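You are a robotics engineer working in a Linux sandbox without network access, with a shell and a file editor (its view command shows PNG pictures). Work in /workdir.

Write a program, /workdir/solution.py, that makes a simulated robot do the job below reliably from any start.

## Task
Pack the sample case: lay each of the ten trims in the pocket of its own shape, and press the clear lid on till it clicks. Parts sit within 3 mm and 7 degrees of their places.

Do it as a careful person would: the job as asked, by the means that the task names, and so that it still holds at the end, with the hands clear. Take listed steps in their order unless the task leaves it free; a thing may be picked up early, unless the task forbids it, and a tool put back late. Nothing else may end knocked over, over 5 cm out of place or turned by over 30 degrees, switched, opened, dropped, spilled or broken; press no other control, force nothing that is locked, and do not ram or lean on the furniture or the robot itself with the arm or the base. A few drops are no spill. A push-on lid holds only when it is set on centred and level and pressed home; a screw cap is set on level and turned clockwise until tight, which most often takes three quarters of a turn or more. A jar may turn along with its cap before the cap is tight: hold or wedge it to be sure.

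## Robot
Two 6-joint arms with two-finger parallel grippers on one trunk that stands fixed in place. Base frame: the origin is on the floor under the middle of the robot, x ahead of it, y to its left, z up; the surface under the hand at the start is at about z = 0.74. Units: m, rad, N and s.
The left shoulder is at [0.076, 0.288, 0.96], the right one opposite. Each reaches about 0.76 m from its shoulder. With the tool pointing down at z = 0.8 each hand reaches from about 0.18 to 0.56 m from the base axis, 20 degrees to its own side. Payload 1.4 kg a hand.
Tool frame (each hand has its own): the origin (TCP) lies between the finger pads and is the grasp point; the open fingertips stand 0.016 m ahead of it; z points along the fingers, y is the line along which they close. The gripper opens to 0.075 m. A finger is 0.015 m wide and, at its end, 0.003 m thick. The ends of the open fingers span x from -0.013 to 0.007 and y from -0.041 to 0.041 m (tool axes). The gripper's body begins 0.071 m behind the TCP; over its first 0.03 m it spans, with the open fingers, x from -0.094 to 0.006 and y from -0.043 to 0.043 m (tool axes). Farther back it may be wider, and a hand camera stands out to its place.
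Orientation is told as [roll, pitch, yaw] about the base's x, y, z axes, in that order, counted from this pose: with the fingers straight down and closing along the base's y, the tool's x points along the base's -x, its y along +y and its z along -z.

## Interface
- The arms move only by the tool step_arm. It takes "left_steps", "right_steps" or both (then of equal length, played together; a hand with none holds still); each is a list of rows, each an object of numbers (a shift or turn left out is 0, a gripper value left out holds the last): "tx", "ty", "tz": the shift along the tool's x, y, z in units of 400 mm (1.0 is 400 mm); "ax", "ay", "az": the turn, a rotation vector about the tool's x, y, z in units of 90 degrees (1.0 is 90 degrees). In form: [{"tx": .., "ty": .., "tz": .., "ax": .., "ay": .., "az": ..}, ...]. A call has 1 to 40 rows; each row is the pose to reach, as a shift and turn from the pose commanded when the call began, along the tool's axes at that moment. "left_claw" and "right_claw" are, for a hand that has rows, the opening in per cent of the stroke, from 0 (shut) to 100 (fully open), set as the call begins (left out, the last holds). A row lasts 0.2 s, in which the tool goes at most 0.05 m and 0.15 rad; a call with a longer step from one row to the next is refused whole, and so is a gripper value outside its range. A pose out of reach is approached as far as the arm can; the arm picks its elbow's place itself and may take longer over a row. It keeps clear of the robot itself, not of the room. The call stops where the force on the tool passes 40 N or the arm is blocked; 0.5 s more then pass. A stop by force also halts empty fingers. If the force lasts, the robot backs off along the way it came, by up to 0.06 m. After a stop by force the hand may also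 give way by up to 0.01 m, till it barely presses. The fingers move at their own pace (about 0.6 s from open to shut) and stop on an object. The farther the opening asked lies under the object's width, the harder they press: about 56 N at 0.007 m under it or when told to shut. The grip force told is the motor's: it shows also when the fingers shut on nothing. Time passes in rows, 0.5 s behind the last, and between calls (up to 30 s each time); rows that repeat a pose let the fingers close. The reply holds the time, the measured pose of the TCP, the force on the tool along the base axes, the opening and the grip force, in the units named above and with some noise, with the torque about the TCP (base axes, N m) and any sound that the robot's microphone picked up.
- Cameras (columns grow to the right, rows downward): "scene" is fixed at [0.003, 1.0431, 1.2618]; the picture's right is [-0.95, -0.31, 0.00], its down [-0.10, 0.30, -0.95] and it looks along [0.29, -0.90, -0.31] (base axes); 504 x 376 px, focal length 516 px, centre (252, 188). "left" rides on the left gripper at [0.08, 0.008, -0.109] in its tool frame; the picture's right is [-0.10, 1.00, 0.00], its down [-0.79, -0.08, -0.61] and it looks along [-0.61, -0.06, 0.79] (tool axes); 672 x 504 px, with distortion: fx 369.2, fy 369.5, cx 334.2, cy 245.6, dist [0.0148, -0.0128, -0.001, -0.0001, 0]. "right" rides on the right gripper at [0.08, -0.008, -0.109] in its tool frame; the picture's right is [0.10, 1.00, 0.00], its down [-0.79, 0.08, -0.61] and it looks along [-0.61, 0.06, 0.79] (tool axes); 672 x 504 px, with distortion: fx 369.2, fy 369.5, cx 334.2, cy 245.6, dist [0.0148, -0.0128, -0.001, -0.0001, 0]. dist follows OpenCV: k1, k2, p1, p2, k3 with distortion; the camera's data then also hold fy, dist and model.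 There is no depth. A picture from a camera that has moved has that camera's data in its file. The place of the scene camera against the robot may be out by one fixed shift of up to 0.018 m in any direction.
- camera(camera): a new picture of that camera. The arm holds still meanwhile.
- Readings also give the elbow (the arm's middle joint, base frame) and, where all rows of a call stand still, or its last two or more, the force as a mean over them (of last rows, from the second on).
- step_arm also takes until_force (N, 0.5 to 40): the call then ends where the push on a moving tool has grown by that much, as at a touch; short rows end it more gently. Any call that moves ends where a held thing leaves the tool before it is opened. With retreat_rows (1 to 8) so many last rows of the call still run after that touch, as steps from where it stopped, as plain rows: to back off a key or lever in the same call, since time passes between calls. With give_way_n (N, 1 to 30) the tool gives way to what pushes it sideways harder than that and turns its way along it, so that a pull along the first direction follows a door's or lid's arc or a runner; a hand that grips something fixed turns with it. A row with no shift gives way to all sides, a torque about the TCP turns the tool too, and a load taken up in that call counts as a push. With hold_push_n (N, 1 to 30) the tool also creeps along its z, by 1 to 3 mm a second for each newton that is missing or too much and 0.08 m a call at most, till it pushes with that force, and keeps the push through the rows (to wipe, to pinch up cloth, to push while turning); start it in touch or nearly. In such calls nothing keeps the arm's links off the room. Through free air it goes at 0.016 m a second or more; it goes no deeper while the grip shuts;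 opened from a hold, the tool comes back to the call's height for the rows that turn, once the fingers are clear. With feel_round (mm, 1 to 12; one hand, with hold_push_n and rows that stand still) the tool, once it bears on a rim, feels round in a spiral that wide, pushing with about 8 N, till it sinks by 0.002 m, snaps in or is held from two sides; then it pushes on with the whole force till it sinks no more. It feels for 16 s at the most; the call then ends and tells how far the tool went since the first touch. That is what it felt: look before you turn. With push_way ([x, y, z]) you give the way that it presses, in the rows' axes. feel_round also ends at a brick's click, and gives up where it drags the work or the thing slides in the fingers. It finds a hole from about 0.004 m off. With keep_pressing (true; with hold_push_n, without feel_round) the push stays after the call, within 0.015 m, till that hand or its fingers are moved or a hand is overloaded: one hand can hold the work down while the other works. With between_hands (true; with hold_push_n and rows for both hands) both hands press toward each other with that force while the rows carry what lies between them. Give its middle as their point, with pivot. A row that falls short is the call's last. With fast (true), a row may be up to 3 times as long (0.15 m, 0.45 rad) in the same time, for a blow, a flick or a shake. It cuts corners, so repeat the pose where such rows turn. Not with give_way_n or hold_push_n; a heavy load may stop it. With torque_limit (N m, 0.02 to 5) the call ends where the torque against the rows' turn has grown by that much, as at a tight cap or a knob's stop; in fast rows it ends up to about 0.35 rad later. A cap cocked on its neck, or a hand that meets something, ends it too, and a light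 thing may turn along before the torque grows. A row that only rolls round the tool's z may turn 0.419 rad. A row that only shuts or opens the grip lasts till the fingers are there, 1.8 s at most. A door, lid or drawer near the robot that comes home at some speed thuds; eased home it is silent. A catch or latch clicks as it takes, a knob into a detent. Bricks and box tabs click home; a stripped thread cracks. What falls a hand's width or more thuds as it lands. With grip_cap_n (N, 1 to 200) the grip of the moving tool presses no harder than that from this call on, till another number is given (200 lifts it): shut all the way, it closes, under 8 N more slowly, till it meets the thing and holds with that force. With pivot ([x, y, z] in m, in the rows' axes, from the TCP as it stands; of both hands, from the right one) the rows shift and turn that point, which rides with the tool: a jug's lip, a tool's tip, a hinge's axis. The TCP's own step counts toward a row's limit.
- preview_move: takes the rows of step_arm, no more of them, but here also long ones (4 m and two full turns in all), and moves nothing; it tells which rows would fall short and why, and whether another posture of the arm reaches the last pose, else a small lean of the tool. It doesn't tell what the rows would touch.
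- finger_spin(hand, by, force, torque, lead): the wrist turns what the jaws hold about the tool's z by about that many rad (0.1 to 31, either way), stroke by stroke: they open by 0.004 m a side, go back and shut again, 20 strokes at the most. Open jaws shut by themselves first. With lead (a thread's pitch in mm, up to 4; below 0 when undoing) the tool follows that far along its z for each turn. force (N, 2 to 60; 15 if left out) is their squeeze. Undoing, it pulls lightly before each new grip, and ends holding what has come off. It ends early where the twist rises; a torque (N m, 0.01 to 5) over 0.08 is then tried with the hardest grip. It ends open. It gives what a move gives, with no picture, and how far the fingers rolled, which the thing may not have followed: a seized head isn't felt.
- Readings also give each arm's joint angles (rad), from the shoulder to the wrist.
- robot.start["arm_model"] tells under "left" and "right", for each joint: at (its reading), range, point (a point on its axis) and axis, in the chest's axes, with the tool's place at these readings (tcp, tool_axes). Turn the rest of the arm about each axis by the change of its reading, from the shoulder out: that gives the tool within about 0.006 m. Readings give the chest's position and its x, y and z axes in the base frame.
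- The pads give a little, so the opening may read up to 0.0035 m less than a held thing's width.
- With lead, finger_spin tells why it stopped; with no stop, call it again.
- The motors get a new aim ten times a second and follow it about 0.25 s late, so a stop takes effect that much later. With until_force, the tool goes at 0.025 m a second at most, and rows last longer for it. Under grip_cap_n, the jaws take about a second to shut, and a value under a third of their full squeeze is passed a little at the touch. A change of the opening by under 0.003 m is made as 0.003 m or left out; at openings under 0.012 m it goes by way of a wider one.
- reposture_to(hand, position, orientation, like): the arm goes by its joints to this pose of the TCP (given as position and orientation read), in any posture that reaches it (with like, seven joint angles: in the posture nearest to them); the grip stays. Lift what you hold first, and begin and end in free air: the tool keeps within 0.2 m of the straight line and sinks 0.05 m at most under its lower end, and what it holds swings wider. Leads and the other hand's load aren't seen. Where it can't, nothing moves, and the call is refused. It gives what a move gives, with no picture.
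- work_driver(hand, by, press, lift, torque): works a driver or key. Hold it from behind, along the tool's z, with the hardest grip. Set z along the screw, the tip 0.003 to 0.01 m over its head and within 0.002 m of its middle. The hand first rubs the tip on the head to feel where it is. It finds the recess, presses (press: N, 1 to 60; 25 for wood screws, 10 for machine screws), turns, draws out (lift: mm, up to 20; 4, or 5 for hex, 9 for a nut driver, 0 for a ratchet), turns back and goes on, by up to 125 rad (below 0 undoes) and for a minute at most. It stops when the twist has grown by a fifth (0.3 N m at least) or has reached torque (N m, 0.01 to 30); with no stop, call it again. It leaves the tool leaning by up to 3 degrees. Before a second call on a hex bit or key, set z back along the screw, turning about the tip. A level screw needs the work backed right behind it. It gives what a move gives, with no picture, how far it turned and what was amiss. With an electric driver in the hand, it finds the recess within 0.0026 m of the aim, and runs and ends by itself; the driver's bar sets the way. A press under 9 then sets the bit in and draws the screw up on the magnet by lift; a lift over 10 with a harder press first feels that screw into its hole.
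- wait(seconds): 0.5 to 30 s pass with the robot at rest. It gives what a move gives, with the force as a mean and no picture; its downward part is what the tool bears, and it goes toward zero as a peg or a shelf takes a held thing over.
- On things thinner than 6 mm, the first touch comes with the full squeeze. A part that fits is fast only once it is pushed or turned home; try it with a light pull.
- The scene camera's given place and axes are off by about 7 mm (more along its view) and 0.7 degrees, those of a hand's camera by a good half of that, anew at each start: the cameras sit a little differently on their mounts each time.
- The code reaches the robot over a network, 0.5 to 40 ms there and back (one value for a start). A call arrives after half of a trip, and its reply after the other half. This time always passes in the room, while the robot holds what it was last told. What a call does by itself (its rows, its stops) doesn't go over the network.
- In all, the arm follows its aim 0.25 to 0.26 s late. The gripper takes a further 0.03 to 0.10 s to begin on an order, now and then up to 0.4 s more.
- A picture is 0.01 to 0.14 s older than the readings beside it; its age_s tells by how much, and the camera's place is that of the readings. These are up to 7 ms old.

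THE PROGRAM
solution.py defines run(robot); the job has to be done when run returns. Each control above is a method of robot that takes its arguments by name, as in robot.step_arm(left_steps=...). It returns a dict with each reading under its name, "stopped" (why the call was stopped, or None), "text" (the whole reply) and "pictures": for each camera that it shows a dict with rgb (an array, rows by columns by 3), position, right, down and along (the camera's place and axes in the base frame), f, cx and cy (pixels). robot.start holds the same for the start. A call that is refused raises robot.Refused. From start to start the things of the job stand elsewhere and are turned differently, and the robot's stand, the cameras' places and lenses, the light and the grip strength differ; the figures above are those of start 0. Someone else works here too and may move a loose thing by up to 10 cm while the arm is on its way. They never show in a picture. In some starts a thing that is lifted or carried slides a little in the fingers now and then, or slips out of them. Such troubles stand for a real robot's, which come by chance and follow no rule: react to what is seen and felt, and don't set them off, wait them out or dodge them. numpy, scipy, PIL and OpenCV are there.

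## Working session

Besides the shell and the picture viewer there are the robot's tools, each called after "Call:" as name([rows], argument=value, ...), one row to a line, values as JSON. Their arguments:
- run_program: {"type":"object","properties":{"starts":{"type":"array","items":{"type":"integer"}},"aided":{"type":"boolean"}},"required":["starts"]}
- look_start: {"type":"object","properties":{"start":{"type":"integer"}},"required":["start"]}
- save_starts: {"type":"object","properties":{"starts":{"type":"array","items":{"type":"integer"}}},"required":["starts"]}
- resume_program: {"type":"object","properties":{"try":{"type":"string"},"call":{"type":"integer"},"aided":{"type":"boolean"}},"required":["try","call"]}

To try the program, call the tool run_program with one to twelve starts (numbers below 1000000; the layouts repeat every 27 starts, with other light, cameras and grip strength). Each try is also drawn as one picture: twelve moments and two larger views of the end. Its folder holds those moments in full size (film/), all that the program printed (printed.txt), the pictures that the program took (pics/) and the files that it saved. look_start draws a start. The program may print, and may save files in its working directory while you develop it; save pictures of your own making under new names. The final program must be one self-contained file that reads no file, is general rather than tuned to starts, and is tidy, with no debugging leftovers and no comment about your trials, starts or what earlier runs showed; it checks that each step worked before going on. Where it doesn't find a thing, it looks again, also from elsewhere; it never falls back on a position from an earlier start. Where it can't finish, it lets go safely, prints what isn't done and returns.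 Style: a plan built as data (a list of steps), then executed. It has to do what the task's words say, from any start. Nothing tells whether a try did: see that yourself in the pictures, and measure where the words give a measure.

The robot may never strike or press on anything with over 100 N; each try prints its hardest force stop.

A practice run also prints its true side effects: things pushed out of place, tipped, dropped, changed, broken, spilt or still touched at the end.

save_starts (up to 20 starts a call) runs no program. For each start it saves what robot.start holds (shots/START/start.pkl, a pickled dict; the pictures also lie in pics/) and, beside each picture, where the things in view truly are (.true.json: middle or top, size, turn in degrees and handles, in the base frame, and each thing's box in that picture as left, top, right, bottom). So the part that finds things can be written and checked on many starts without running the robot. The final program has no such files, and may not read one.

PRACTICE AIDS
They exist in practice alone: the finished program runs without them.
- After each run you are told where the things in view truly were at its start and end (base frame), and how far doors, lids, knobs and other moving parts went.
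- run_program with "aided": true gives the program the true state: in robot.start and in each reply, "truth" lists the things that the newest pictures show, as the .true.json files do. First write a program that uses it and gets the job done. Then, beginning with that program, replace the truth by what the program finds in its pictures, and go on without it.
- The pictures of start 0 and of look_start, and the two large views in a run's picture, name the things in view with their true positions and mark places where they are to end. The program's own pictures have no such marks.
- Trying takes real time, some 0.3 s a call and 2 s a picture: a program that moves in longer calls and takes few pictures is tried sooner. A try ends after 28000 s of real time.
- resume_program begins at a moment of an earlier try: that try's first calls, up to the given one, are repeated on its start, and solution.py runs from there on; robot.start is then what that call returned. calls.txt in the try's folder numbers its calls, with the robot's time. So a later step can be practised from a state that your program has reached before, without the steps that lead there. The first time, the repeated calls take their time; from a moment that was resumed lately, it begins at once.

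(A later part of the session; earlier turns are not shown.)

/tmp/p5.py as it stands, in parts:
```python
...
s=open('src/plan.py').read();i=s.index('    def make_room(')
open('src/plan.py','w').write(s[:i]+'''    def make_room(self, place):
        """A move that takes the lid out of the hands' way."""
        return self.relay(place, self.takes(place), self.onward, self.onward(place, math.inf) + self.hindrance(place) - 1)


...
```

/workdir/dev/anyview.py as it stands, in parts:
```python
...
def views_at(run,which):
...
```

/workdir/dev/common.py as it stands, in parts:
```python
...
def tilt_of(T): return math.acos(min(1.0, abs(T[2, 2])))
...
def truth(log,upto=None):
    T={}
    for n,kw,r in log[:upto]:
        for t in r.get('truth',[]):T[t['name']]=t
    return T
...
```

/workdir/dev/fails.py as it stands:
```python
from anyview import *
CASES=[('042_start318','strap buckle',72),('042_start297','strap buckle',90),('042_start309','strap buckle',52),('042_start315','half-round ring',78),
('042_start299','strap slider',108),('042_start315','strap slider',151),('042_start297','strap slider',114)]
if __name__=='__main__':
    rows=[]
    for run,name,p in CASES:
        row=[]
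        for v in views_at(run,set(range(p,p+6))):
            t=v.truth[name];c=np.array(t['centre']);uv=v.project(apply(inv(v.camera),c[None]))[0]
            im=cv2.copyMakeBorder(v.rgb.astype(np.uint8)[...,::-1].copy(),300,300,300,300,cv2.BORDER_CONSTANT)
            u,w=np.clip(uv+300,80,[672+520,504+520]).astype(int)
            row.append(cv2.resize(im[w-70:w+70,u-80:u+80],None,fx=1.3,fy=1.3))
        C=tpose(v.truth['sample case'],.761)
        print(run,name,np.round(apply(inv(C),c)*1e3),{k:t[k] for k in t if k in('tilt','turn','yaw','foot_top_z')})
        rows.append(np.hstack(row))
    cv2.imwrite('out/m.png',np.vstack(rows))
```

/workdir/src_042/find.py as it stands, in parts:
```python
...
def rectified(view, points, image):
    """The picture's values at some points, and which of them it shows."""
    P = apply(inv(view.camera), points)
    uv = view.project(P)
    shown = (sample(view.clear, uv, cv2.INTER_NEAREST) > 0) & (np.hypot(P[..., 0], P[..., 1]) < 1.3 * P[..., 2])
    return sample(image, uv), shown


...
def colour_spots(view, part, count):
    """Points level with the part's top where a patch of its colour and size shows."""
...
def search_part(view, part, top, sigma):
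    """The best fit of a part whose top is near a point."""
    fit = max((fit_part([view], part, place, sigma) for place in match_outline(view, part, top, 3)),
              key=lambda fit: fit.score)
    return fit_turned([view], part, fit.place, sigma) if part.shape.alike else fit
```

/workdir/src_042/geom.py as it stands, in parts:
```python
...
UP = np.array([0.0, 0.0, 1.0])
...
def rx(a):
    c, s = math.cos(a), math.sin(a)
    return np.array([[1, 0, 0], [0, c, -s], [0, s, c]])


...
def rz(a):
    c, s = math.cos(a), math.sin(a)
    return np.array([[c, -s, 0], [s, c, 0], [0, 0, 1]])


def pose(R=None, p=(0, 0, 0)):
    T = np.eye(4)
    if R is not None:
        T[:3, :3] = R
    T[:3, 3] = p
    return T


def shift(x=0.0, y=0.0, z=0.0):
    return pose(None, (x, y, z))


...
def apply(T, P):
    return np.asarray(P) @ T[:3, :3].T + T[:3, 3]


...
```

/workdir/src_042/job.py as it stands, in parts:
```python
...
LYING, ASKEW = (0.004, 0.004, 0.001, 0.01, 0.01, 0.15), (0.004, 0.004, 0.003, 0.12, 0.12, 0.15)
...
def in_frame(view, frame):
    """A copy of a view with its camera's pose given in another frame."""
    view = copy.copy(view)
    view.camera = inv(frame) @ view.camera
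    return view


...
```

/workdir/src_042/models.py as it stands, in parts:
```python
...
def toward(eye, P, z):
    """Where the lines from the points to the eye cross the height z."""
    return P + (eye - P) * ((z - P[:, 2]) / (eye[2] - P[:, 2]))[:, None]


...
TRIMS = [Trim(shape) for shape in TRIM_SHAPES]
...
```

View /workdir/out/m.png

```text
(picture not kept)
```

```bash
cd /workdir && cat src/plan.py
```

```text
# ------------------------------------------------------------------- planning

RELAY_COST, DRAG_COST = 2.5, 5.5
LEANS = np.radians([0, 10, 20, 28, 35, 41, 46, 51, 56, 60, 63, 65, -12, -18, -24, -30, -36])
LANE = grid((-0.07, 0, 0), (0.11, 0.06), 0.01).reshape(-1, 3)     # the room that a hand needs round a far trim
PAD = np.array([(x, 0, z) for z in np.arange(15.5, -25, -0.5)
                for x in np.arange(6, np.interp(-z, -FINGER[:, 0], FINGER[:, 1]), -0.5)]) / 1000


@dataclass(eq=False)
class Hold:
    """One way of holding a part."""
    part: Part
    arm: Arm
    grip: Grip
    lean: float
    tool: np.ndarray        # in the part's frame
    cost: float
    risky: bool = False     # whether it may topple the part

    @property
    def settled(self):
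        """The tool in the part's frame once the fingers have shut."""
        return shift(*self.grip.middle) @ pose(rz(-self.grip.skew)) @ shift(*-self.grip.middle) @ self.tool


@dataclass
class Move:
    """Take a part with a hold and set it down at a place, or in a seat in the case's frame. A hold with
    no grip drags the part along a way instead; the lid, pulled along a way from its place, rakes in a catch."""
    hold: Hold
    cost: float
    place: np.ndarray = None
    seat: np.ndarray = None
    way: np.ndarray = None
    catch: Trim = None


def is_safe(move):
    return move is not None and not move.hold.risky


def holds_of(part, arms):
    holds = []
    for lean in LEANS:
        R = tool_pose(0, 0, 0, 0, lean)
        pad = apply(R, PAD)
        low = pad[:, 2].min()
        for grip in part.grips:
            touch = np.array([pad[pad[:, 2] < low + part.height - grip.middle[2], 0].mean(), 0, low])
            for quarter in (-0.5, 0.5):
                tool = flat(*grip.middle, grip.turn + quarter * math.pi) @ shift(*-touch) @ R
                holds += [Hold(part, arm, grip, lean, tool, 2 * lean ** 2 + grip.cost) for arm in arms]
    return holds


def bearing(arm, point):
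    return math.atan2(point[1] - BASE_Y * SIDE[arm.side], point[0] - BASE_X)


def reach_to(place):
    return math.hypot(place[0, 3] - BASE_X, abs(place[1, 3]) - BASE_Y)


def heading_to(place):
    return math.atan2(place[1, 3] - math.copysign(BASE_Y, place[1, 3]), place[0, 3] - BASE_X)


def plinth_gap(P):
    return np.linalg.norm(np.maximum(P[:, ::2] - PLINTH, 0), axis=1).min()


def clear_of_robot(side, P):
    """Whether the hand's points keep off the robot's plinth and out of the other arm's parking place."""
    return plinth_gap(P) > 0.013 and (P[:, 1] * SIDE[side]).min() > -0.3


def backed(tool, share=1.0):
    """The pose, higher and farther back, from which the hand first looks at its goal; or a share of the way there."""
    back = UP - tool[:3, 2]
    return shift(*0.075 * share * back / np.linalg.norm(back)) @ tool


def pose_cost(arm, tool, opening, terrain):
    """What it costs to land the hand at a pose; infinite where it is out of reach or would hit something."""
    links = arm.links(tool)
    if links is None:
        return math.inf
    hand = hand_surface(opening)
    P = apply(tool, hand)
    P[:, 2] -= 0.045 * np.maximum(-hand[:, 2], 0)
    known, unknown, near, _ = terrain.depths(P)
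    if known > 0.0005 or unknown > 0.012 or not clear_of_robot(arm.side, P):
        return math.inf
    way_in = np.vstack([P + 0.02 * UP] + [apply(backed(tool, share), HAND_SURFACE) for share in (0.5, 1.0)])
    crowding = (300 * max(unknown, 0) + 30 * np.clip(near, 0, 0.02) + 200 * max(0.027 - plinth_gap(P), 0)
                + np.clip(terrain.depths(way_in), 0, 0.03) @ (0, 100, 100, 40))
    room = np.minimum(links - JOINT_LOW, JOINT_HIGH - links)
    strain = (4 * max(0.9 - links[2] - FORE_ANGLE, 0) ** 2 + 8 * np.sum(np.maximum(0.25 - room, 0) ** 2)
              + 0.3 * links[4] ** 2)
    return crowding + strain


def can_reach(arm, tool, opening, margin=JOINT_MARGIN):
    """The joint readings for a pose, if the hand keeps clear of the robot both as it is and as it is read."""
    q, hand = arm.solve(tool, margin), hand_surface(opening)
    if q is not None and all(clear_of_robot(arm.side, apply(T, hand)) for T in (tool, forward(arm.side, q))):
        return q
    return None


def can_land(arm, tool, opening):
    return all(can_reach(arm, shift(z=rise) @ tool, opening) is not None for rise in (0, 0.03, 0.055))


class Planner:
    """Finds the next move for one part."""

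    def __init__(self, bench, arms, part, failed=()):
        self.bench, self.arms, self.part, self.failed = bench, arms, part, failed
        self.terrain = Terrain(bench, [part])
        self.holds = [self.marked(hold) for hold in holds_of(part, arms)]
        self.finals = self.final_moves()

    def marked(self, hold):
        """A hold that is like one that has failed costs more."""
        hold.cost += sum(other.arm is hold.arm and apart(other.tool, hold.tool, 1.0) < 0.2 for other in self.failed)
        return hold

    def final_moves(self):
        moves = []
        for hold, seat in itertools.product(self.holds, self.part.seats):
            if abs(hold.lean) < 0.65 and hold.grip.firm:
                tool = shift(z=0.002) @ self.bench.case @ seat @ hold.tool
                cost = pose_cost(hold.arm, tool, hold.grip.release, self.terrain)
                if cost < math.inf and can_land(hold.arm, tool, hold.grip.opening):
                    moves.append(Move(hold, 2 * (cost + hold.cost), seat=seat))
        return sorted(moves, key=lambda move: move.cost)

    def takes(self, place):
        """The holds that can take the part from a place, with their costs, the cheapest first."""
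        costs = [(hold.cost + pose_cost(hold.arm, place @ hold.tool, hold.grip.opening, self.terrain), hold)
                 for hold in self.holds]
        return [(cost, hold) for cost, hold in sorted(costs, key=lambda pair: pair[0])
                if cost < math.inf and can_land(hold.arm, place @ hold.tool, hold.grip.opening)]

    def direct(self, place, limit=math.inf):
        """The cheapest move from a place straight to the seat, if one costs less than the limit."""
        best, tried = None, set()
        for move in self.finals:
            if move.cost >= limit:
                break
            hold = move.hold
            if hold not in tried:
                tried.add(hold)
                cost = move.cost + pose_cost(hold.arm, place @ hold.tool, hold.grip.opening, self.terrain)
                if cost < limit and can_land(hold.arm, place @ hold.tool, hold.grip.opening):
                    best, limit = replace(move, cost=cost), cost
        return best

    def free_places(self, count):
        """Places spread over the bare table where the part would lie clear of everything."""
        bench, body = self.bench, self.part.body
        terrain, layer = Terrain(bench.without(self.part)), 2 if self.part is LID else 3
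        draws = np.random.default_rng(0).uniform((0.2, -0.35, -math.pi), (0.72, 0.35, math.pi), (20 * count, 3))
        places = (flat(x, y, TABLE, yaw) for x, y, yaw in draws if bench.on_table((x, y)))
        return itertools.islice((place for place in places if terrain.is_free(apply(place, body), layer)), count)

    def onward(self, stop, limit):
        move = self.direct(stop, limit - RELAY_COST)
        return move.cost + RELAY_COST if move else math.inf

    def hindrance(self, stop):
        """What it costs that the lid, at a place, lies in the hands' way to the trims that are left."""
        trims = [place for part, place in self.bench.loose.items() if part is not LID]
        if self.part is not LID or not trims:
            return 0.0
        lanes = np.vstack([apply(flat(*place[:3, 3], heading_to(place)), LANE) for place in trims])
        return 100 * np.all(np.abs(apply(inv(stop), lanes)[:, :2]) < LID.HALF, 1).mean()

    def relay(self, place, takes, onward, limit=math.inf):
        """The cheapest move to a free place; onward(place, limit) tells the cost of what follows from there."""
        takes, best = takes[:16], None
        for stop in self.free_places(500) if takes else ():
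            way = 2 * np.linalg.norm((stop - place)[:2, 3]) + self.hindrance(stop)
            for cost, hold in takes:
                if cost + way >= limit:
                    break
                tool = stop @ hold.settled
                cost += way + pose_cost(hold.arm, tool, hold.grip.opening, self.terrain)
                if cost < limit and can_land(hold.arm, tool, hold.grip.opening):
                    cost += onward(stop, limit - cost)
                    if cost < limit:
                        best, limit = Move(hold, cost, place=stop), cost
                    break
        return best

    def presses(self, place, arm, way):
        """Ways of setting the shut fingertips behind a trim, or else on its far half, to pull it in a direction."""
        part, own = self.part, way @ place[:3, :3]
        line = part.centre + UP * part.height - np.outer(np.arange(0, 0.03, 0.0005), own)
        edge = line[np.flatnonzero(part.stencil.depth(line) > -1.5)[-1]]
        on_top = line[0] - own * 0.4 * np.max((part.centre - part.rim) @ own)
        for angles in itertools.product((0, -25, 25, -50, 50), (20, 32, 40, 46, 51, 56), (-60, 60, -85, 85, -105, 105)):
            turn, lean, roll = np.radians(angles)
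            R = tool_pose(0, 0, 0, bearing(arm, place[:3, 3]) + turn, lean) @ pose(rz(roll))
            tip = apply(R, (0, 0, TIP_AHEAD))
            tip[2] = apply(R, TIPS)[:, 2].min()
            for spot in (edge - 0.005 * own, on_top):
                tool, risky = inv(place) @ shift(*apply(place, spot) - tip) @ R, spot is on_top and not part.squat
                cost = lean ** 2 + 3 * turn ** 2 + (spot is on_top) + 2 * risky
                yield self.marked(Hold(part, arm, None, lean, tool, cost, risky))

    def drag(self, place, limit):
        """The first stroke of the cheapest way to pull a trim to where it can be taken. A stroke is so short
        that the fingertips cannot slip off the near edge and flip the trim."""
        part, terrain, best = self.part, Terrain(self.bench.without(self.part)), None
        for arm, turn in itertools.product(self.arms, np.radians([0, -25, 25, -50, 50, -75, 75])):
            way = -rz(bearing(arm, place[:3, 3]) + turn)[:, 0]
            stroke = 1.1 * np.max((part.rim - part.centre) @ (way @ place[:3, :3]))
            holds = [(hold.cost + pose_cost(arm, place @ hold.tool, 0.0, terrain), hold)
                     for hold in self.presses(place, arm, way)]
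            holds = [(cost, hold) for cost, hold in sorted(holds, key=lambda pair: pair[0])
                     if cost < limit and can_land(arm, place @ hold.tool, 0.0)][:10]
            for step in range(1, 13):
                stop = shift(*way * 0.01 * step) @ place
                if step <= 3:
                    holds = [(max(cost, hold.cost + pose_cost(arm, stop @ hold.tool, 0.0, terrain)), hold)
                             for cost, hold in holds if arm.solve(stop @ hold.tool) is not None]
                if not holds or terrain.depths(apply(stop, part.body))[2 if step > 1 else 0] > 0.002:
                    break
                cost, hold = min(holds, key=lambda pair: pair[0])
                cost += 0.1 * step + 0.5 * turn ** 2
                if step % 2 == 0 and cost < limit:
                    cost += min([take for take, _ in self.takes(stop)] + [math.inf])
                    if cost < limit:
                        best, limit = Move(hold, cost, way=way * stroke), cost
        return best

    def next_move(self, place):
        """Straight to the seat if that goes well; else by way of a place from which it does."""
        if not self.finals:
            return None
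        move = self.direct(place)
        if not move or move.cost > RELAY_COST:
            move = self.relay(place, self.takes(place), self.onward, move.cost if move else math.inf) or move
        effort = move.hold.cost + pose_cost(move.hold.arm, place @ move.hold.tool, move.hold.grip.opening,
                                            self.terrain) if move else math.inf
        if effort > DRAG_COST and place[2, 3] < TABLE + 0.005 and self.part is not LID:
            move = self.drag(place, effort - 0.5) or move
        return move

    def put_back(self, hold, place):
        """A move that lays the part, which is in the hand over a place, somewhere on the table."""
        return self.relay(place, [(0.0, hold)], lambda stop, limit: min(self.onward(stop, limit), 10.0))

    def make_room(self, place):
        """A move that takes the lid out of the hands' way."""
        limit = self.onward(place, math.inf) + self.hindrance(place) - 1
        return self.relay(place, self.takes(place), self.onward, limit)


class RakePlanner(Planner):
    """Finds the lid's next move toward raking in a trim that lies beyond the fingers' reach."""
    GAP, STROKE = 0.014, 0.14       # between the trim and the lid's outline; and the longest pull

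    def __init__(self, bench, arms, trim, failed=()):
        self.trim = trim
        super().__init__(bench, arms, LID, failed)

    def final_moves(self):
        spot, terrain = self.bench.loose[self.trim][:3, 3], Terrain(self.bench.without(self.trim, LID))
        inner, moves = LID.HALF - self.trim.radius - self.GAP, []
        holds = [hold for hold in self.holds if hold.lean > 0.5 and abs(hold.tool[1, 2]) < 0.01]
        for hold, turn, side in itertools.product(holds, np.radians([0, -15, 15, -30, 30]), (0, -1, 1)):
            ahead = flat(*spot[:2], TABLE, bearing(hold.arm, spot) + turn)
            entry = ahead @ flat(-inner[0], side * inner[1], 0, math.pi * (hold.tool[0, 2] < 0))
            cost = hold.cost + pose_cost(hold.arm, entry @ hold.tool, hold.grip.release, terrain)
            if cost < math.inf and can_land(hold.arm, entry @ hold.tool, hold.grip.release):
                stroke = self.free_stroke(hold, entry, -ahead[:3, 0], terrain)
                if stroke > 0.04:
                    cost += 40 * (self.STROKE - stroke * math.cos(turn))
                    moves.append(Move(hold, cost, place=entry, way=-ahead[:3, 0] * stroke, catch=self.trim))
        return sorted(moves, key=lambda move: move.cost)

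    def free_stroke(self, hold, entry, way, terrain):
        """How far the lid can be pulled in a direction before it or the hand comes near something."""
        for stroke in np.linspace(0, self.STROKE, 15):
            stop = shift(*way * stroke) @ entry
            cost = pose_cost(hold.arm, stop @ hold.tool, hold.grip.release, terrain)
            if cost > 6 or not terrain.is_free(apply(stop, LID.body), 0):
                return stroke - 0.02
        return self.STROKE
```

```bash
cd /workdir && cat src/shapes.py | sed -n 20,90p; cat src/bench.py; cat src/motion.py
```

```text
def mirrored(right_half, radius):
    return rounded(list(right_half) + [(-x, y) for x, y in right_half[::-1] if x], radius)


def slot(x, y, w, h, radius=0.8):
    return mirrored([(w / 2, -h / 2), (w / 2, h / 2)], radius) + (x, y)


def arc(x, y, r, start, end, n):
    a = np.radians(np.linspace(start, end, n))
    return np.c_[x + r * np.cos(a), y + r * np.sin(a)]


def ellipse(x, y, w, h):
    return arc(0, 0, 0.5, 0, 350, 36) * (w, h) + (x, y)


def arch(r, foot, corner):
    return np.r_[arc(0, -3, r, 0, 180, 19), arc(corner - r, foot + corner, corner, 180, 270, 5),
                 arc(r - corner, foot + corner, corner, 270, 360, 5)]


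def hook_outline():
    return np.r_[arc(0, 13, 10, -66.4, 246.4, 31), [(-4, -12)], arc(-14, -14, 2, 90, 180, 5),
                 arc(-14, -22, 2, 180, 270, 5), arc(14, -22, 2, 270, 360, 5), arc(14, -14, 2, 0, 90, 5), [(4, -12)]]


@dataclass
class Shape:
    name: str
    pocket: tuple       # its place on the insert
    height: float
    tint: tuple         # against the insert's: log brightness, red over green, blue over green
    outline: np.ndarray
    holes: list
    grips: tuple        # direction of the closing line in degrees, and a point on it
    turns: tuple = (0,)     # the turns in degrees that leave it the same
    alike: tuple = ()       # and those that leave it nearly the same


TRIM_SHAPES = [
    Shape("strap buckle", (-100, 31), 12, (-1.1, 0.0, 0.07), mirrored([(15, -24), (17, -8), (17, 6), (12, 24)], 2),
          [slot(0, -18.5, 23, 4), slot(0, 18.5, 18, 4), *(slot(x, -0.5, 4.5, 13, 1.5) for x in (11.25, -11.25))],
          ((0, (0, -1)), (90, (0, 0)))),
    Shape("round ring", (-50, 31), 10, (-0.47, -0.86, 0.04), ellipse(0, 0, 34, 34), [ellipse(0, 0, 22, 22)],
          tuple((turn, (0, 0)) for turn in range(0, 180, 15)), tuple(range(0, 360, 15))),
    Shape("wedge cord lock", (0, 31), 13, (-0.52, -0.43, 0.67), mirrored([(13.5, -18), (7, 18)], 3),
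          [ellipse(0, -6, 10, 10), slot(0, 9, 5, 8)], ((90, (0, 0)), (10.2, (0, -13.2)), (169.8, (0, -13.2)))),
    Shape("strap slider", (50, 31), 10, (0.19, -0.04, 0.06), slot(0, 0, 33, 24, 3),
          [slot(0, 5, 25, 6), slot(0, -5, 25, 6)], ((90, (0, 0)), (0, (0, 0))), (0, 180)),
    Shape("triangle ring", (100, 31), 10, (-0.26, 0.14, -0.98), mirrored([(20, -14), (0, 22)], 4.5),
          [mirrored([(11.55, -9), (0, 11.8)], 1.5)], ((90, (0, 1.6)), (29, (-3.1, -3.6)), (151, (3.1, -3.6))),
          alike=(119, 241)),
    Shape("oval cord lock", (-100, -31), 13, (-0.67, 1.06, -0.03), ellipse(0, 0, 32, 19),
          [ellipse(6.5, 0, 6.5, 6.5), ellipse(-6.5, 0, 6.5, 6.5)], ((90, (0, 0)), (0, (0, 0))), (0, 180)),
    Shape("strap hook", (-50, -31), 10, (-0.36, 0.39, 0.73), hook_outline(),
          [slot(0, -18, 25, 5), ellipse(0, 13, 11, 11)], ((90, (0, -0.5)), (0, (0, -1)))),
    Shape("half-round ring", (0, -31), 10, (-0.47, 0.56, -0.76), arch(17, -14, 2), [arch(12, -9, 1.5)],
          ((90, (0, 0)), (0, (0, -6)))),
    Shape("ladder lock", (50, -31), 10, (-0.15, -0.04, 0.12), mirrored([(16.5, -19), (16.5, 12), (8, 21)], 2),
          [slot(0, y, 25, 5) for y in (-12.5, -3.5, 5.5)], ((0, (0, 0)), (90, (0, 1)))),
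    Shape("bell cord end", (100, -31), 14, (-0.61, -0.84, -0.46), mirrored([(10, -12), (9, 2), (4.5, 12)], 2),
          [ellipse(0, 5, 5, 5)], ((0, (0, -4)), (90, (0, 0)))),
]
HANDLE_SHAPE = Shape("lid", (0, 0), 48, (-0.97, -0.05, 0.17), slot(0, 0, 70, 16, 3), [], ((90, (0, 0)),), (0, 180))

# ------------------------------------------------------------------ the bench


def disc(radius):
    return cv2.getStructuringElement(cv2.MORPH_ELLIPSE, (2 * radius + 1,) * 2)


class Bench:
    """Where the case and the parts are, and how high everything else stands on the table."""
    CELL = 0.002
    POINTS = grid((0.45, 0, TABLE), (0.5, 0.7), CELL)
    LEVELS = (0.0, 0.006, 0.01, 0.015, 0.02, 0.027, 0.035, 0.045, 0.06, 0.08, 0.1, 0.13, 0.16, 0.2, 0.3)
    BOARD, NEAR = 0.015, POINTS[..., 0] < 0.7       # the thickest board, and where things on one can be told
    TAPE = np.array([0.05, 0.0, -0.2])
    # Wood varies most in brightness, less in how deep its colour is, and least in hue.
    GRAIN = np.array([(1, 0, 0), (0, 0.55, 0.83), (0, -0.83, 0.55)]) / (0.8, 0.2, 0.05)

    def __init__(self):
        self.case = None
        self.loose = {}         # part: its place
        self.packed = {}        # part: its place in the case's frame
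        self.corners = []       # points known to be on the table
        self.relief = np.where(self.POINTS[..., 0] < 0.24, 0.06, 0.3).astype(np.float32)
        self.upright = self.relief      # the same, if nothing widens toward its top

    @classmethod
    def cells(cls, P):
        return (P[..., :2] - cls.POINTS[0, 0, :2]) / cls.CELL

    def places(self):
        return {**self.loose, **{part: self.case @ seat for part, seat in self.packed.items()}}

    def blocks(self, without=()):
        """The corners of each known block in the base frame, but for the gripped blocks of some parts."""
        things = [(CASE.blocks, self.case)]
        for part, place in self.places().items():
            things.append((part.blocks[:-1] if part in without else part.blocks, place))
        return [apply(place, block_corners(block)) for blocks, place in things for block in blocks]

    def covered(self, eye):
        """The cells that known things hide from a point of view."""
        mask = np.zeros(self.relief.shape, np.uint8)
        for corners in self.blocks():
            shadow = cv2.convexHull(np.round(self.cells(toward(eye, corners, TABLE))).astype(np.int32))
            cv2.fillConvexPoly(mask, shadow, 1)
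        return cv2.dilate(mask, disc(3))

    def free_cells(self, view, wood):
        """The cells to which a picture shows a free way: bare table, tape, and known things."""
        tint, shown = rectified(view, self.POINTS, view.tint)
        away, to_tape = cv2.blur(tint, (3, 3)) - view.white - wood, view.exposed(self.TAPE) - wood
        mix = np.clip(away @ to_tape / (to_tape @ to_tape), 0, 1)[..., None]
        pale = (np.linalg.norm((away - mix * to_tape) * (0.2, 1, 1), axis=2) < 0.11) & (mix[..., 0] > 0.3)
        unlike, known = away @ self.GRAIN, self.covered(view.camera[:3, 3])
        bare = (np.linalg.norm(unlike, axis=2) < 1).astype(np.uint8)
        tape = pale & cv2.morphologyEx(bare | known, cv2.MORPH_CLOSE, disc(9))
        free = cv2.morphologyEx(bare | known | tape, cv2.MORPH_CLOSE, disc(1))
        # Through a clear thing the wood only looks a little greyer.
        veiled = (unlike[..., 1] < -0.45) & (cv2.dilate(known | tape, disc(1)) == 0)
        things = (1 - free) * shown
        for _ in range(12):
            things |= cv2.dilate(things, disc(1)) & veiled
        free = cv2.erode((1 - things) * shown, disc(1))
        regions = cv2.connectedComponents(free)[1]
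        return free & np.isin(regions, regions[known > 0])

    def carve(self, views):
        """Lowers the relief to what no free ray passes through."""
        middle = np.all(np.abs(self.POINTS[..., :2] - self.case[:2, 3] - (0.12, 0)) < 0.22, 2)
        wood = median_tint(views, self.POINTS[middle & (self.covered(10 * UP) == 0)][::9], white=True)
        solid = np.ones((len(self.LEVELS), *self.relief.shape), np.uint8)
        for view in views:
            eye, free = view.camera[:3, 3], self.free_cells(view, wood)
            for layer, level in zip(solid, self.LEVELS):
                scale = 1 - level / (eye[2] - TABLE)
                if scale > 0.1:
                    shrink = np.c_[np.eye(2) * scale, self.cells(eye) * (1 - scale)]
                    layer &= 1 - cv2.warpAffine(free, shrink, free.shape[::-1], flags=cv2.INTER_NEAREST)
        self.relief, self.upright = (np.minimum(self.relief, self.tops(solid, flare)) for flare in (0.4, 0.0))

    def tops(self, solid, flare):
        """How high the solid cells reach if they stand on the table, or on a board that looks like the table,
        and if low things widen by so much as they rise."""
        standing, tops = solid[0], np.zeros_like(self.relief)
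        for layer, (low, high) in zip(solid, itertools.pairwise(self.LEVELS)):
            standing = layer & (standing | (low == self.BOARD) & self.NEAR)
            tops[standing > 0] = high
            standing = cv2.dilate(standing, disc(round(flare * (high - low) / self.CELL) * (high < 0.09)))
        return cv2.morphologyEx(tops, cv2.MORPH_OPEN, disc(1))

    def narrowed(self):
        """A copy that leaves the hands more room."""
        bench = copy.copy(self)
        bench.relief = self.upright
        return bench

    def without(self, *parts):
        bench = copy.copy(self)
        bench.loose = {part: place for part, place in self.loose.items() if part not in parts}
        return bench

    def on_case(self, P, margin=0.0):
        return bool(np.all(np.abs(apply(inv(self.case), P)[..., :2]) < CASE_BASE.max(0) / 1000 + margin, -1).any())

    def on_table(self, P):
        hull = cv2.convexHull(np.vstack(self.corners)[:, :2].astype(np.float32))
        return cv2.pointPolygonTest(hull, (float(P[0]), float(P[1])), True) > 0.01


class Terrain:
    """Heights for planning, with a narrow and a wide margin round everything."""

    def __init__(self, bench, without=()):
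        known = np.zeros_like(bench.relief)
        for corners in sorted(bench.blocks(without), key=lambda corners: corners[:, 2].max()):
            outline = cv2.convexHull(np.round(bench.cells(corners) * 16).astype(np.int32))
            cv2.fillConvexPoly(known, outline, float(corners[:, 2].max() - TABLE), shift=4)
        every = np.maximum(known, bench.relief)
        self.layers = np.dstack([cv2.dilate(known, disc(1)), cv2.dilate(bench.relief, disc(1)),
                                 cv2.dilate(every, disc(4)), cv2.dilate(every, disc(10))])
        self.foreign = cv2.dilate((bench.relief > 0.011).astype(np.uint8), disc(16))

    def index(self, P):
        return tuple(np.clip(np.round(Bench.cells(P)[:, ::-1]).astype(int), 0, np.subtract(self.foreign.shape, 1)).T)

    def heights(self, P):
        """Over the table at these points: known things, unknown things, and all with 8 and 20 mm of margin."""
        return self.layers[self.index(P)]

    def is_free(self, P, layer):
        """Whether points on the table are clear in a layer, and well away from what does not belong to the job."""
        return self.depths(P)[layer] < 0.002 and not self.foreign[self.index(P)].any()

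    def depths(self, P):
        """How deep the points reach into each of the four layers."""
        return (self.heights(P) + TABLE - P[:, 2:]).max(0)

# --------------------------------------------------------------------- motion

PARK = np.array([0.8, -0.1, 0.0, -0.3, 0.0, 0.0])
NO_LOAD = np.zeros((0, 3))


def within_range(q):
    return np.clip(q, JOINT_LOW + 0.005, JOINT_HIGH - 0.005)


def raised(arm, q, rise):
    """A posture with the hand higher: straight up where that is in reach, else turned about the shoulder."""
    straight = arm.solve(shift(z=rise) @ arm.tool_at(q)) if rise else q
    if straight is not None:
        return straight
    points = chain(arm.side, q)[1]
    turn = math.atan2(rise, np.hypot(*(points[3] - points[1])[:2]))
    return np.clip(q + turn * np.array([0, -1, 0, 1, 0, 0]), JOINT_LOW + JOINT_MARGIN, JOINT_HIGH - JOINT_MARGIN)


def lift(arm, rise):
    """Lifts the hand straight up, each joint's command leading by what friction will take."""
    q = arm.joints
    step = raised(arm, q, rise) - q
    lead = np.where(step > 0, arm.lags[1], arm.lags[0]) * np.minimum(np.abs(step) / 0.02, 1)
    arm.play([within_range(raised(arm, q, rise * part) + lead) for part in (0.25, 0.5, 1, 1)])


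def droop(side, q, P):
    """How far friction may leave points on the hand below where they are sent."""
    _, points, axes = chain(side, q)
    return np.abs(np.cross(axes, P[:, None] - points)[..., 2]) @ BAND


def travel(arm, goal, heights, load=NO_LOAD, opening=None, rest=2):
    """Goes to a posture by the joints, high enough over the heights, with a load's points in the tool's frame."""
    body = np.r_[hand_surface(max(arm.width, opening or 0)), load]
    start = arm.joints
    ends = np.array([arm.tool_at(q) for q in (start, goal)])
    steps = 2 + int(np.linalg.norm(np.diff([apply(T, body) for T in ends], axis=0), axis=2).max() / 0.025)
    line = np.linspace(start, goal, steps)
    rises = []
    for q in line:
        P = apply(arm.tool_at(q), body)
        gap = np.maximum(0.03, 0.012 + 1.2 * droop(arm.side, q, P)) + (0.012 if len(load) else 0.0)
        rises.append(max(0.0, float(np.max(heights(P) + TABLE + gap - P[:, 2]))))
    path = [raised(arm, q, max(rises[max(i - 1, 0):i + 2])) for i, q in enumerate(line)]
    if max(rises[:2]) > 0.012:
        lift(arm, max(rises[:2]))
    arm.play(path + [goal] * (1 + rest), opening)


def pressing(side, q, force):
    """How far the commands must lie beyond a posture for the fingertips to exert a force."""
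    tips = forward(side, q)[:3, 2] * TIP_AHEAD
    return jacobian(side, q).T @ np.r_[force, np.cross(tips, force)] / STIFFNESS


class Landing:
    """Brings the tool straight down to a pose. Friction leaves every joint behind its command, so each
    one is first set sliding the same way every time, and the lag that is left is learned and made up for.
    That run-up is not straight, so it comes from the freer side and ends above what is round the goal."""
    RUN_UP, ROW = 0.028, 0.0028

    def __init__(self, arm, goal, clear, heights):
        def crowding(way):
            P = apply(arm.tool_at(self.joints(goal, clear) - np.eye(6)[0] * way * self.RUN_UP), hand_surface(FULL_OPEN))
            return np.maximum(heights(P) + TABLE - P[:, 2], 0).sum()

        self.arm, self.clear = arm, clear
        self.way = np.where(self.joints(goal) >= self.joints(goal, 0.02), 1.0, -1.0)
        self.way[0] = min(self.way[0], -self.way[0], key=crowding)
        self.index = ((self.way > 0).astype(int), np.arange(6))
        self.lag, self.samples = arm.lags[self.index], 0.2

    def joints(self, tool, rise=0.0):
        q = self.arm.solve(shift(z=rise) @ tool, 0.03)
        if q is None:
            raise Setback("a pose is out of reach")
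        return q

    def go(self, goal, learn=True):
        rises = np.linspace(self.clear, 0, 1 + round(self.clear / self.ROW))
        descent = [self.joints(goal, rise) + PLAY * self.way for rise in rises]
        middle, end = descent[0], descent[-1]
        top = middle - self.way * np.maximum(np.abs(middle - raised(self.arm, middle, 0.016)), self.RUN_UP)
        back = self.lag * (np.abs(end - middle) > 0.01)
        rows = [middle - back] * 2 + [top - self.lag] * 2
        rows += [q + self.lag for q in (*np.linspace(top, middle, 6), *descent[1:], end, end, end)]
        self.arm.play([within_range(q) for q in rows])
        if learn:
            self.samples += 1
            lag = self.way * np.clip(self.way * self.arm.posture.lag, -0.3 * BAND, 1.7 * BAND)
            self.lag = self.lag + (lag - self.lag) / min(self.samples, 3)
            self.arm.lags[self.index] += 0.3 * (self.lag - self.arm.lags[self.index])
        miss = self.arm.tool[:3, 3] - goal[:3, 3]
        keep('landing', side=self.arm.side, goal=goal, end=end, top=top, way=self.way, lag=self.arm.posture.lag, q=self.arm.joints, miss=miss, learn=learn)
        dbg('  landed', np.round(miss * 1e3, 1), 'dq', np.round((self.arm.joints - end) * 1e3), 'lag', np.round(self.arm.posture.lag * 1e3))
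        return miss

    def pull(self, start, way, force):
        """Presses down with the fingertips and draws them along a level way."""
        side, length = self.arm.side, np.linalg.norm(way)
        path = np.array([self.joints(shift(*way * s) @ start) for s in np.linspace(0, 1, 2 + int(length / 0.006))])
        lag = BAND * np.clip((path[-1] - path[0]) / 0.05, -1, 1)
        rows = [path[0] + pressing(side, path[0], -UP * force * s) for s in (0.4, 0.7, 1, 1, 1)]
        rows += [q + lag + pressing(side, q, force * (0.4 * way / length - UP)) for q in (*path, path[-1])]
        rows += [path[-1] + lag + pressing(side, path[-1], -UP * force * s) for s in (0.7, 0.35, 0)]
        self.arm.play(rows)
        lift(self.arm, 0.08)

    def press(self, most):
        """Pushes straight down, harder by steps, till a click is heard or the force is too much; then eases off."""
        arm, start, depth = self.arm, self.arm.tool, 0.0
        while depth < 0.15 and not arm.clicked and arm.reply[arm.side + "_contact_force"][2] < most:
            depth += 0.012 if arm.reply[arm.side + "_contact_force"][2] < most - 12 else 0.006
            arm.play([self.joints(start, -depth) + self.lag] * 2)
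            dbg('  press', depth, arm.reply[arm.side + "_contact_force"], arm.clicked)
        arm.play([self.joints(start, -depth * s) for s in (0.8, 0.6, 0.4, 0.2, 0, 0)])
```

```bash
cd /workdir && cat > dev/tumble.py <<'E'
from fails import *
import time
def slants():
    yield np.eye(4)
    for tilt,n in ((0.35,6),(0.75,10),(1.15,12),(math.pi/2,14)):
        for a in np.arange(n)*2*math.pi/n:
            yield pose(rz(a)@rx(tilt))
SL=list(slants())
def search_tumbled(view,part,middle):
    fits=[]
    for slant in SL:
        frame=shift(*middle)@slant;turned=in_frame(view,frame);eye=turned.camera[:3,3]
        if eye[2]>0.3*np.linalg.norm(eye):
            fit=search_part(turned,part,UP*part.height/2,ASKEW)
            fits.append(replace(fit,place=frame@fit.place))
    return sorted(fits,key=lambda f:-f.score)
if __name__=='__main__':
  for run,name,p in CASES:
    part=[t for t in TRIMS if t.name==name][0]
    for v in views_at(run,set(range(p+1,p+5))):
        t=v.truth[name];c=np.array(t['centre']);eye=v.camera[:3,3]
        spots=colour_spots(v,part,4)
        d=[np.linalg.norm(toward(eye,s[None],c[2])[0]-c) for s in spots]
        if not rectified(v,c[None],v.clear)[1][0]: print(run[4:],name,v.k,'not in view');continue
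        t0=time.time();fits=search_tumbled(v,part,c+np.random.normal(size=3)*(.003,.003,.002));dt=time.time()-t0
        print(run[4:],name,v.k,'leads',np.round(np.array(d)*1e3),'true tilt',t.get('tilt'),'|',[(round(f.score,2),round(f.cover,2),round(math.degrees(tilt_of(f.place))),round(1e3*np.linalg.norm(apply(f.place,UP*part.height/2)-c))) for f in fits[:3]],len(fits),round(dt,1))
E
PYTHONPATH=$PYTHONPATH:dev python dev/tumble.py 2>&1 | sed 's/np.float[0-9]*//g'
```

```text
start318 strap buckle 73 leads [  8. 325. 651. 624.] true tilt 16 | [((0.65), (1.0), 18, 5), ((0.54), (1.0), 16, 5), ((0.51), (1.0), 6, 6)] 23 2.0
start318 strap buckle 74 leads [  1. 156.  64. 117.] true tilt 16 | [((0.94), (1.0), 15, 1), ((0.92), (1.0), 15, 1), ((0.78), (1.0), 4, 2)] 24 2.1
start318 strap buckle 75 leads [332.   7. 379. 350.] true tilt 16 | [((0.39), (1.0), 10, 10), ((0.37), (1.0), 21, 11), ((0.36), (1.0), 5, 6)] 22 2.0
start318 strap buckle 76 not in view
start297 strap buckle 91 leads [  2.  97. 177. 166.] true tilt 20 | [((0.9), (1.0), 18, 4), ((0.83), (1.0), 23, 2), ((0.77), (1.0), 21, 3)] 25 2.3
start297 strap buckle 92 leads [601.   5. 122. 264.] true tilt 20 | [((0.68), (1.0), 19, 4), ((0.56), (1.0), 22, 2), ((0.5), (1.0), 65, 6)] 23 2.1
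start297 strap buckle 93 leads [  8. 399. 217. 108.] true tilt 20 | [((0.83), (1.0), 20, 6), ((0.44), (1.0), 11, 5), ((0.42), (1.0), 20, 4)] 24 2.2
start297 strap buckle 94 leads [  9. 248. 217. 677.] true tilt 20 | [((0.86), (1.0), 20, 4), ((0.39), (1.0), 37, 10), ((0.38), (1.0), 5, 3)] 23 2.1
start309 strap buckle 53 leads [  5. 236. 180. 278.] true tilt 160 | [((0.87), (1.0), 19, 2), ((0.85), (1.0), 43, 4), ((0.73), (1.0), 42, 4)] 25 2.4
start309 strap buckle 54 leads [  2. 218. 159.  76.] true tilt 160 | [((0.9), (1.0), 20, 1), ((0.79), (1.0), 14, 1), ((0.74), (1.0), 26, 5)] 25 2.5
start309 strap buckle 55 leads [  7.  53. 247. 304.] true tilt 160 | [((0.54), (1.0), 22, 12), ((0.45), (1.0), 23, 2), ((0.37), (1.0), 21, 4)] 25 2.4
start309 strap buckle 56 not in view
start315 half-round ring 79 leads [  0. 473. 387. 189.] true tilt 90 | [((0.46), (1.0), 69, 10), ((0.45), (1.0), 74, 6), ((0.43), (1.0), 65, 8)] 26 1.9
start315 half-round ring 80 leads [  2. 262. 116. 272.] true tilt 90 | [((0.93), (1.0), 90, 1), ((0.64), (1.0), 43, 11), ((0.52), (1.0), 85, 5)] 27 2.0
start315 half-round ring 81 leads [  6. 136. 413. 274.] true tilt 90 | [((0.77), (1.0), 89, 6), ((0.65), (1.0), 88, 2), ((0.55), (1.0), 63, 2)] 24 1.8
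start315 half-round ring 82 leads [  6. 477. 513. 635.] true tilt 90 | [((0.4), (1.0), 69, 8), ((0.34), (1.0), 69, 13), ((0.32), (1.0), 46, 13)] 27 1.8
start299 strap slider 109 leads [126. 112. 111. 116.] true tilt 0 | [((0.94), (1.0), 1, 1), ((0.87), (1.0), 19, 1), ((0.84), (1.0), 16, 6)] 24 1.5
start299 strap slider 110 leads [126. 490. 363. 550.] true tilt 0 | [((0.72), (1.0), 43, 5), ((0.65), (1.0), 8, 12), ((0.64), (1.0), 65, 10)] 23 1.5
start299 strap slider 111 leads [ 59. 529. 313. 158.] true tilt 0 | [((0.72), (1.0), 79, 9), ((0.71), (1.0), 42, 10), ((0.7), (1.0), 71, 7)] 24 1.4
start299 strap slider 112 leads [125. 163. 460.  64.] true tilt 0 | [((0.93), (1.0), 0, 1), ((0.85), (1.0), 17, 3), ((0.83), (1.0), 16, 4)] 26 1.6
start315 strap slider 152 leads [319. 551. 454. 489.] true tilt 0 | [((0.96), (1.0), 1, 3), ((0.82), (1.0), 14, 4), ((0.8), (1.0), 20, 3)] 22 1.3
start315 strap slider 153 leads [203. 141.  89. 101.] true tilt 0 | [((1.0), (1.0), 1, 1), ((0.91), (1.0), 14, 3), ((0.89), (1.0), 17, 1)] 24 1.4
start315 strap slider 154 leads [599. 455. 174. 173.] true tilt 0 | [((0.69), (1.0), 15, 12), ((0.66), (1.0), 1, 11), ((0.66), (1.0), 20, 4)] 24 1.4
start315 strap slider 155 leads [331. 346. 141. 358.] true tilt 0 | [((0.98), (1.0), 0, 2), ((0.9), (1.0), 8, 5), ((0.88), (1.0), 65, 8)] 25 1.5
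start297 strap slider 115 leads [144.  27. 181.  94.] true tilt 90 | [((0.52), (1.0), 37, 3), ((0.49), (1.0), 21, 21), ((0.42), (1.0), 21, 19)] 24 1.2
start297 strap slider 116 leads [123. 616.  40.  33.] true tilt 90 | [((0.45), (1.0), 27, 16), ((0.42), (1.0), 73, 3), ((0.37), (1.0), 6, 18)] 24 1.2
start297 strap slider 117 leads [179.  66.  40. 114.] true tilt 90 | [((0.62), (1.0), 20, 6), ((0.52), (1.0), 76, 18), ((0.5), (1.0), 1, 7)] 25 1.2
start297 strap slider 118 leads [429. 146.  71.  97.] true tilt 90 | [((0.61), (0.42), 19, 14), ((0.56), (0.39), 6, 16), ((0.53), (0.44), 14, 17)] 25 1.1
```

```bash
cd /workdir && cat src/arm.py | sed -n 60,182p; grep -n "def tilt_of" -A4 src/geom.py; grep -n "def tool_pose" -A6 src/geom.py; cat dev/x_drop.py; cat dev/rec.py
```

```text
    side, q = posture.side, posture.joints
    J = jacobian(side, q)
    lever = tool[:3, 3] - (BASE_X, BASE_Y * SIDE[side], SHOULDER_Z)
    tilts = np.c_[np.cross(np.eye(3)[:2], lever), np.eye(3)[:2]].T
    return np.c_[J, (J * loads(side, q))[:, 1:4], np.eye(6)[:, :3], tilts]


class Arm:
    def __init__(self, robot, side):
        self.robot, self.side = robot, side
        self.reply = robot.start
        self.aim = read_pose(robot.start, side)
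        self.aimed_joints = self.joints
        self.mount = inv(self.aim) @ camera_pose(robot.start["pictures"][side])
        self.eye = self.mount
        self.errors = ERROR_MEAN.copy()
        self.white = None
        self.lags = np.array([-BAND, BAND])     # as learned, for a joint going down and going up
        self.synced = self.clicked = False

    @property
    def joints(self):
        q = joints_from_reading(self.side, self.reply[self.side + "_joint angles"])
        miss = self.reply[self.side + "_position"] - forward(self.side, q)[:3, 3]
        J = jacobian(self.side, q)[:3]
        return q + J.T @ np.linalg.solve(J @ J.T + 0.01 * np.eye(3), miss)

    @property
    def width(self):
        return self.reply[self.side + "_width"]

    @property
    def holding(self):
        return self.width > 0.004 and self.reply[self.side + "_grasp_force"] > 10

    @property
    def posture(self):
        q = self.joints
        return Posture(self.side, q, self.aimed_joints - q, forward(self.side, q))

    @property
    def tool(self):
        return true_tool(self.posture, self.errors)

    def tool_at(self, q):
        return base_error(self.side, self.errors) @ forward(self.side, q + joint_error(self.side, q, self.errors))

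    def links(self, tool):
        """The true joint angles for a true pose, or None; a quick test of reach."""
        links = inverse(self.side, inv(base_error(self.side, self.errors)) @ tool, JOINT_MARGIN)
        return links if links is not None and links[2] + FORE_ANGLE > LEAST_BEND else None

    def solve(self, tool, margin=JOINT_MARGIN):
        """The joint readings that put the tool at a true pose, or None."""
        links = inverse(self.side, inv(base_error(self.side, self.errors)) @ tool, margin / 2)
        if links is None:
            return None
        q = links - self.errors[:6]
        for _ in range(40):
            miss = links - q - joint_error(self.side, q, self.errors)
            q = q + miss * min(1.0, 0.3 + 0.5 * abs(q[2] + FORE_ANGLE))
            if np.abs(miss).max() < 2e-4:
                within = np.all(q > JOINT_LOW + margin) and np.all(q < JOINT_HIGH - margin)
                return q if within and q[2] + FORE_ANGLE > LEAST_BEND else None
        return None

    def play(self, path, opening=None, **options):
        """Commands the joint postures of a path, one a row, with more rows where a step is too long."""
        postures, q = [], self.aimed_joints
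        for goal in path:
            reach = np.linalg.norm(jacobian(self.side, (q + goal) / 2).reshape(2, 3, 6) @ (goal - q), axis=1)
            rows = max(1, math.ceil(max(reach[0] / ROW_SHIFT, reach[1] / ROW_TURN, np.abs(goal - q).max() / 0.2)))
            postures += [q + (goal - q) * (i + 1) / rows for i in range(rows)]
            q = goal
        if opening is not None:
            options[self.side + "_claw"] = float(np.clip(100 * opening / FULL_OPEN, 0, 100))
        while postures:
            turns = [np.linalg.norm(untwist(inv(self.aim) @ forward(self.side, q))[3:]) for q in postures[:MOST_ROWS]]
            rows = next((i for i, turn in enumerate(turns) if turn > CALL_TURN), MOST_ROWS)
            self.send(postures[:rows], options)
            postures = postures[rows:]

    def send(self, postures, options):
        units = np.repeat((0.4, math.pi / 2), 3)
        steps = [untwist(inv(self.aim) @ forward(self.side, q)) / units for q in postures]
        rows = [dict(zip(("tx", "ty", "tz", "ax", "ay", "az"), step.tolist())) for step in steps]
        try:
            if "fall short" in self.robot.preview_move(**{self.side + "_steps": rows})["text"]:
                raise Setback("the way is out of reach")
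            self.reply = self.robot.step_arm(**{self.side + "_steps": rows}, **options)
        except self.robot.Refused as refusal:
            raise Setback(f"a move was refused: {refusal}") from refusal
        self.clicked |= any(sound in str(self.reply.get("heard")) for sound in ("snap", "click"))
        if self.reply.get("heard"): dbg('HEARD', self.reply["heard"])
        self.aimed_joints, self.aim = postures[-1], forward(self.side, postures[-1])
        if self.reply["stopped"] or "out of reach" in self.reply["text"]:
            self.aimed_joints, self.aim, self.synced = self.joints, read_pose(self.reply, self.side), False
            raise Setback(self.reply["stopped"] or "the arm fell short")

    def sync(self):
        """Rows count from the commanded pose, which is unknown at the start and after a stop; this sets it anew."""
        side, reply, joints = self.side, self.reply, self.joints
        with contextlib.suppress(self.robot.Refused):
            self.reply = self.robot.reposture_to(hand=side, position=list(reply[side + "_position"]),
                                                 orientation=list(reply[side + "_orientation"]),
                                                 like=list(reply[side + "_joint angles"]))
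            self.aimed_joints, self.aim, self.synced = joints, read_pose(reply, side), not self.reply["stopped"]
        dbg('  sync', self.synced, np.round(self.posture.lag * 1e3))

    def look(self):
        picture = self.robot.camera(camera=self.side)["pictures"][self.side]
        view = View(picture)
        view.posture, view.width = self.posture, self.width
        view.posture.tool = camera_pose(picture) @ inv(self.mount)
        return self.place_view(view)

    def place_view(self, view):
        """Gives a picture the camera's pose, colour balance and blind area as they are known by now."""
        view.camera, view.white = true_tool(view.posture, self.errors) @ self.eye, self.white
        view.clear[:] = 1
        hide_hand(view, self.eye, view.width)
        hide_plinth(view)
        return view
149:def tool_pose(x, y, z, yaw=0.0, lean=0.0):
150-    """Fingers down, turned by yaw, and leaning forward about their closing line."""
151-    return pose(rz(yaw) @ ry(-lean) @ DOWN, (x, y, z))
152-
153-
154-def read_pose(reply, side):
155-    R = Rotation.from_euler("xyz", reply[side + "_orientation"]).as_matrix() @ DOWN

_seat = Job.seat
DROPPED = set()
def _dropping(self, part, arm, gripped, seat):
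    if part is not LID and part not in DROPPED:
        DROPPED.add(part)
        rng = np.random.default_rng(int(1e6 * abs(arm.tool[0, 3])))
        target, start = self.bench.case @ seat, arm.tool @ gripped
        s = rng.uniform(0.2, 0.7) if rng.random() < 0.3 else rng.uniform(0.7, 1.0)
        spot = shift(*((start - target)[:3, 3] * (1 - s) * (1, 1, 0) + np.r_[rng.normal(size=2) * 0.008, 0])) @ target
        try:
            self.over(part, arm, gripped, spot)
        except Setback:
            self.over(part, arm, gripped, target)
        dbg('DROP', part.name, s, arm.tool[:3, 3])
        arm.play([arm.aimed_joints], arm.width + 0.006)
        raise Setback('the held thing left the tool (test)')
    return _seat(self, part, arm, gripped, seat)
Job.seat = _dropping


# ---- development only
import pickle, sys, traceback
class Recorder:
    def __init__(s, robot):
        s._r = robot; s.Refused = robot.Refused; s.start = robot.start
        if 'left' not in s.start['pictures'] or 'right' not in s.start['pictures']:
            s.start = dict(robot.wait(seconds=2.0)); pics = [robot.camera(camera=h) for h in ('left', 'right')]
            s.start['pictures'] = {h: p['pictures'][h] for h, p in zip(('left', 'right'), pics)}; s.start['truth'] = sum((p.get('truth', []) for p in pics), [])
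        s.log = [('start', {}, s.start)]
    def __getattr__(s, name):
        def call(**kw):
            r = getattr(s._r, name)(**kw)
            keep = dict(r)
            if name == 'camera':
                keep['pictures'] = {k: {a: b for a, b in p.items() if a != 'rgb'} for k, p in r['pictures'].items()}
            if 'time' in r: NOW[0] = r['time']
            s.log.append((name, kw, keep)); NOW[1] += 1; NOW[2] += name == 'camera'
            return r
        return call
NOW = [0, 0, 0]
def tilt_of(T): return math.acos(min(1.0, abs(T[2, 2])))
NOTES = []
LINES = []
def dbg(*a):
    def f(x):
        if isinstance(x, np.ndarray): return '[' + ' '.join('%g' % v for v in np.round(x, 4).ravel() + 0.0) + ']'
        if isinstance(x, (float, np.floating)): return '%g' % round(float(x), 4)
        if isinstance(x, (list, tuple)): return ' '.join(map(f, x))
        return str(x)
    LINES.append('%.0fs c%d p%d ' % tuple(NOW) + f(a))
def keep(kind, **k): NOTES.append((kind, NOW[1], NOW[2], copy.deepcopy(k)))
_run = run
def run(robot):
    rec = Recorder(robot)
    try: _run(rec)
    except Exception: traceback.print_exc()
    finally:
        if type(robot).__name__ != 'Replay':
            pickle.dump((rec.log, NOTES), open('log.pkl', 'wb')); open('dbg.txt', 'w').write('\n'.join(LINES) + '\n')
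```

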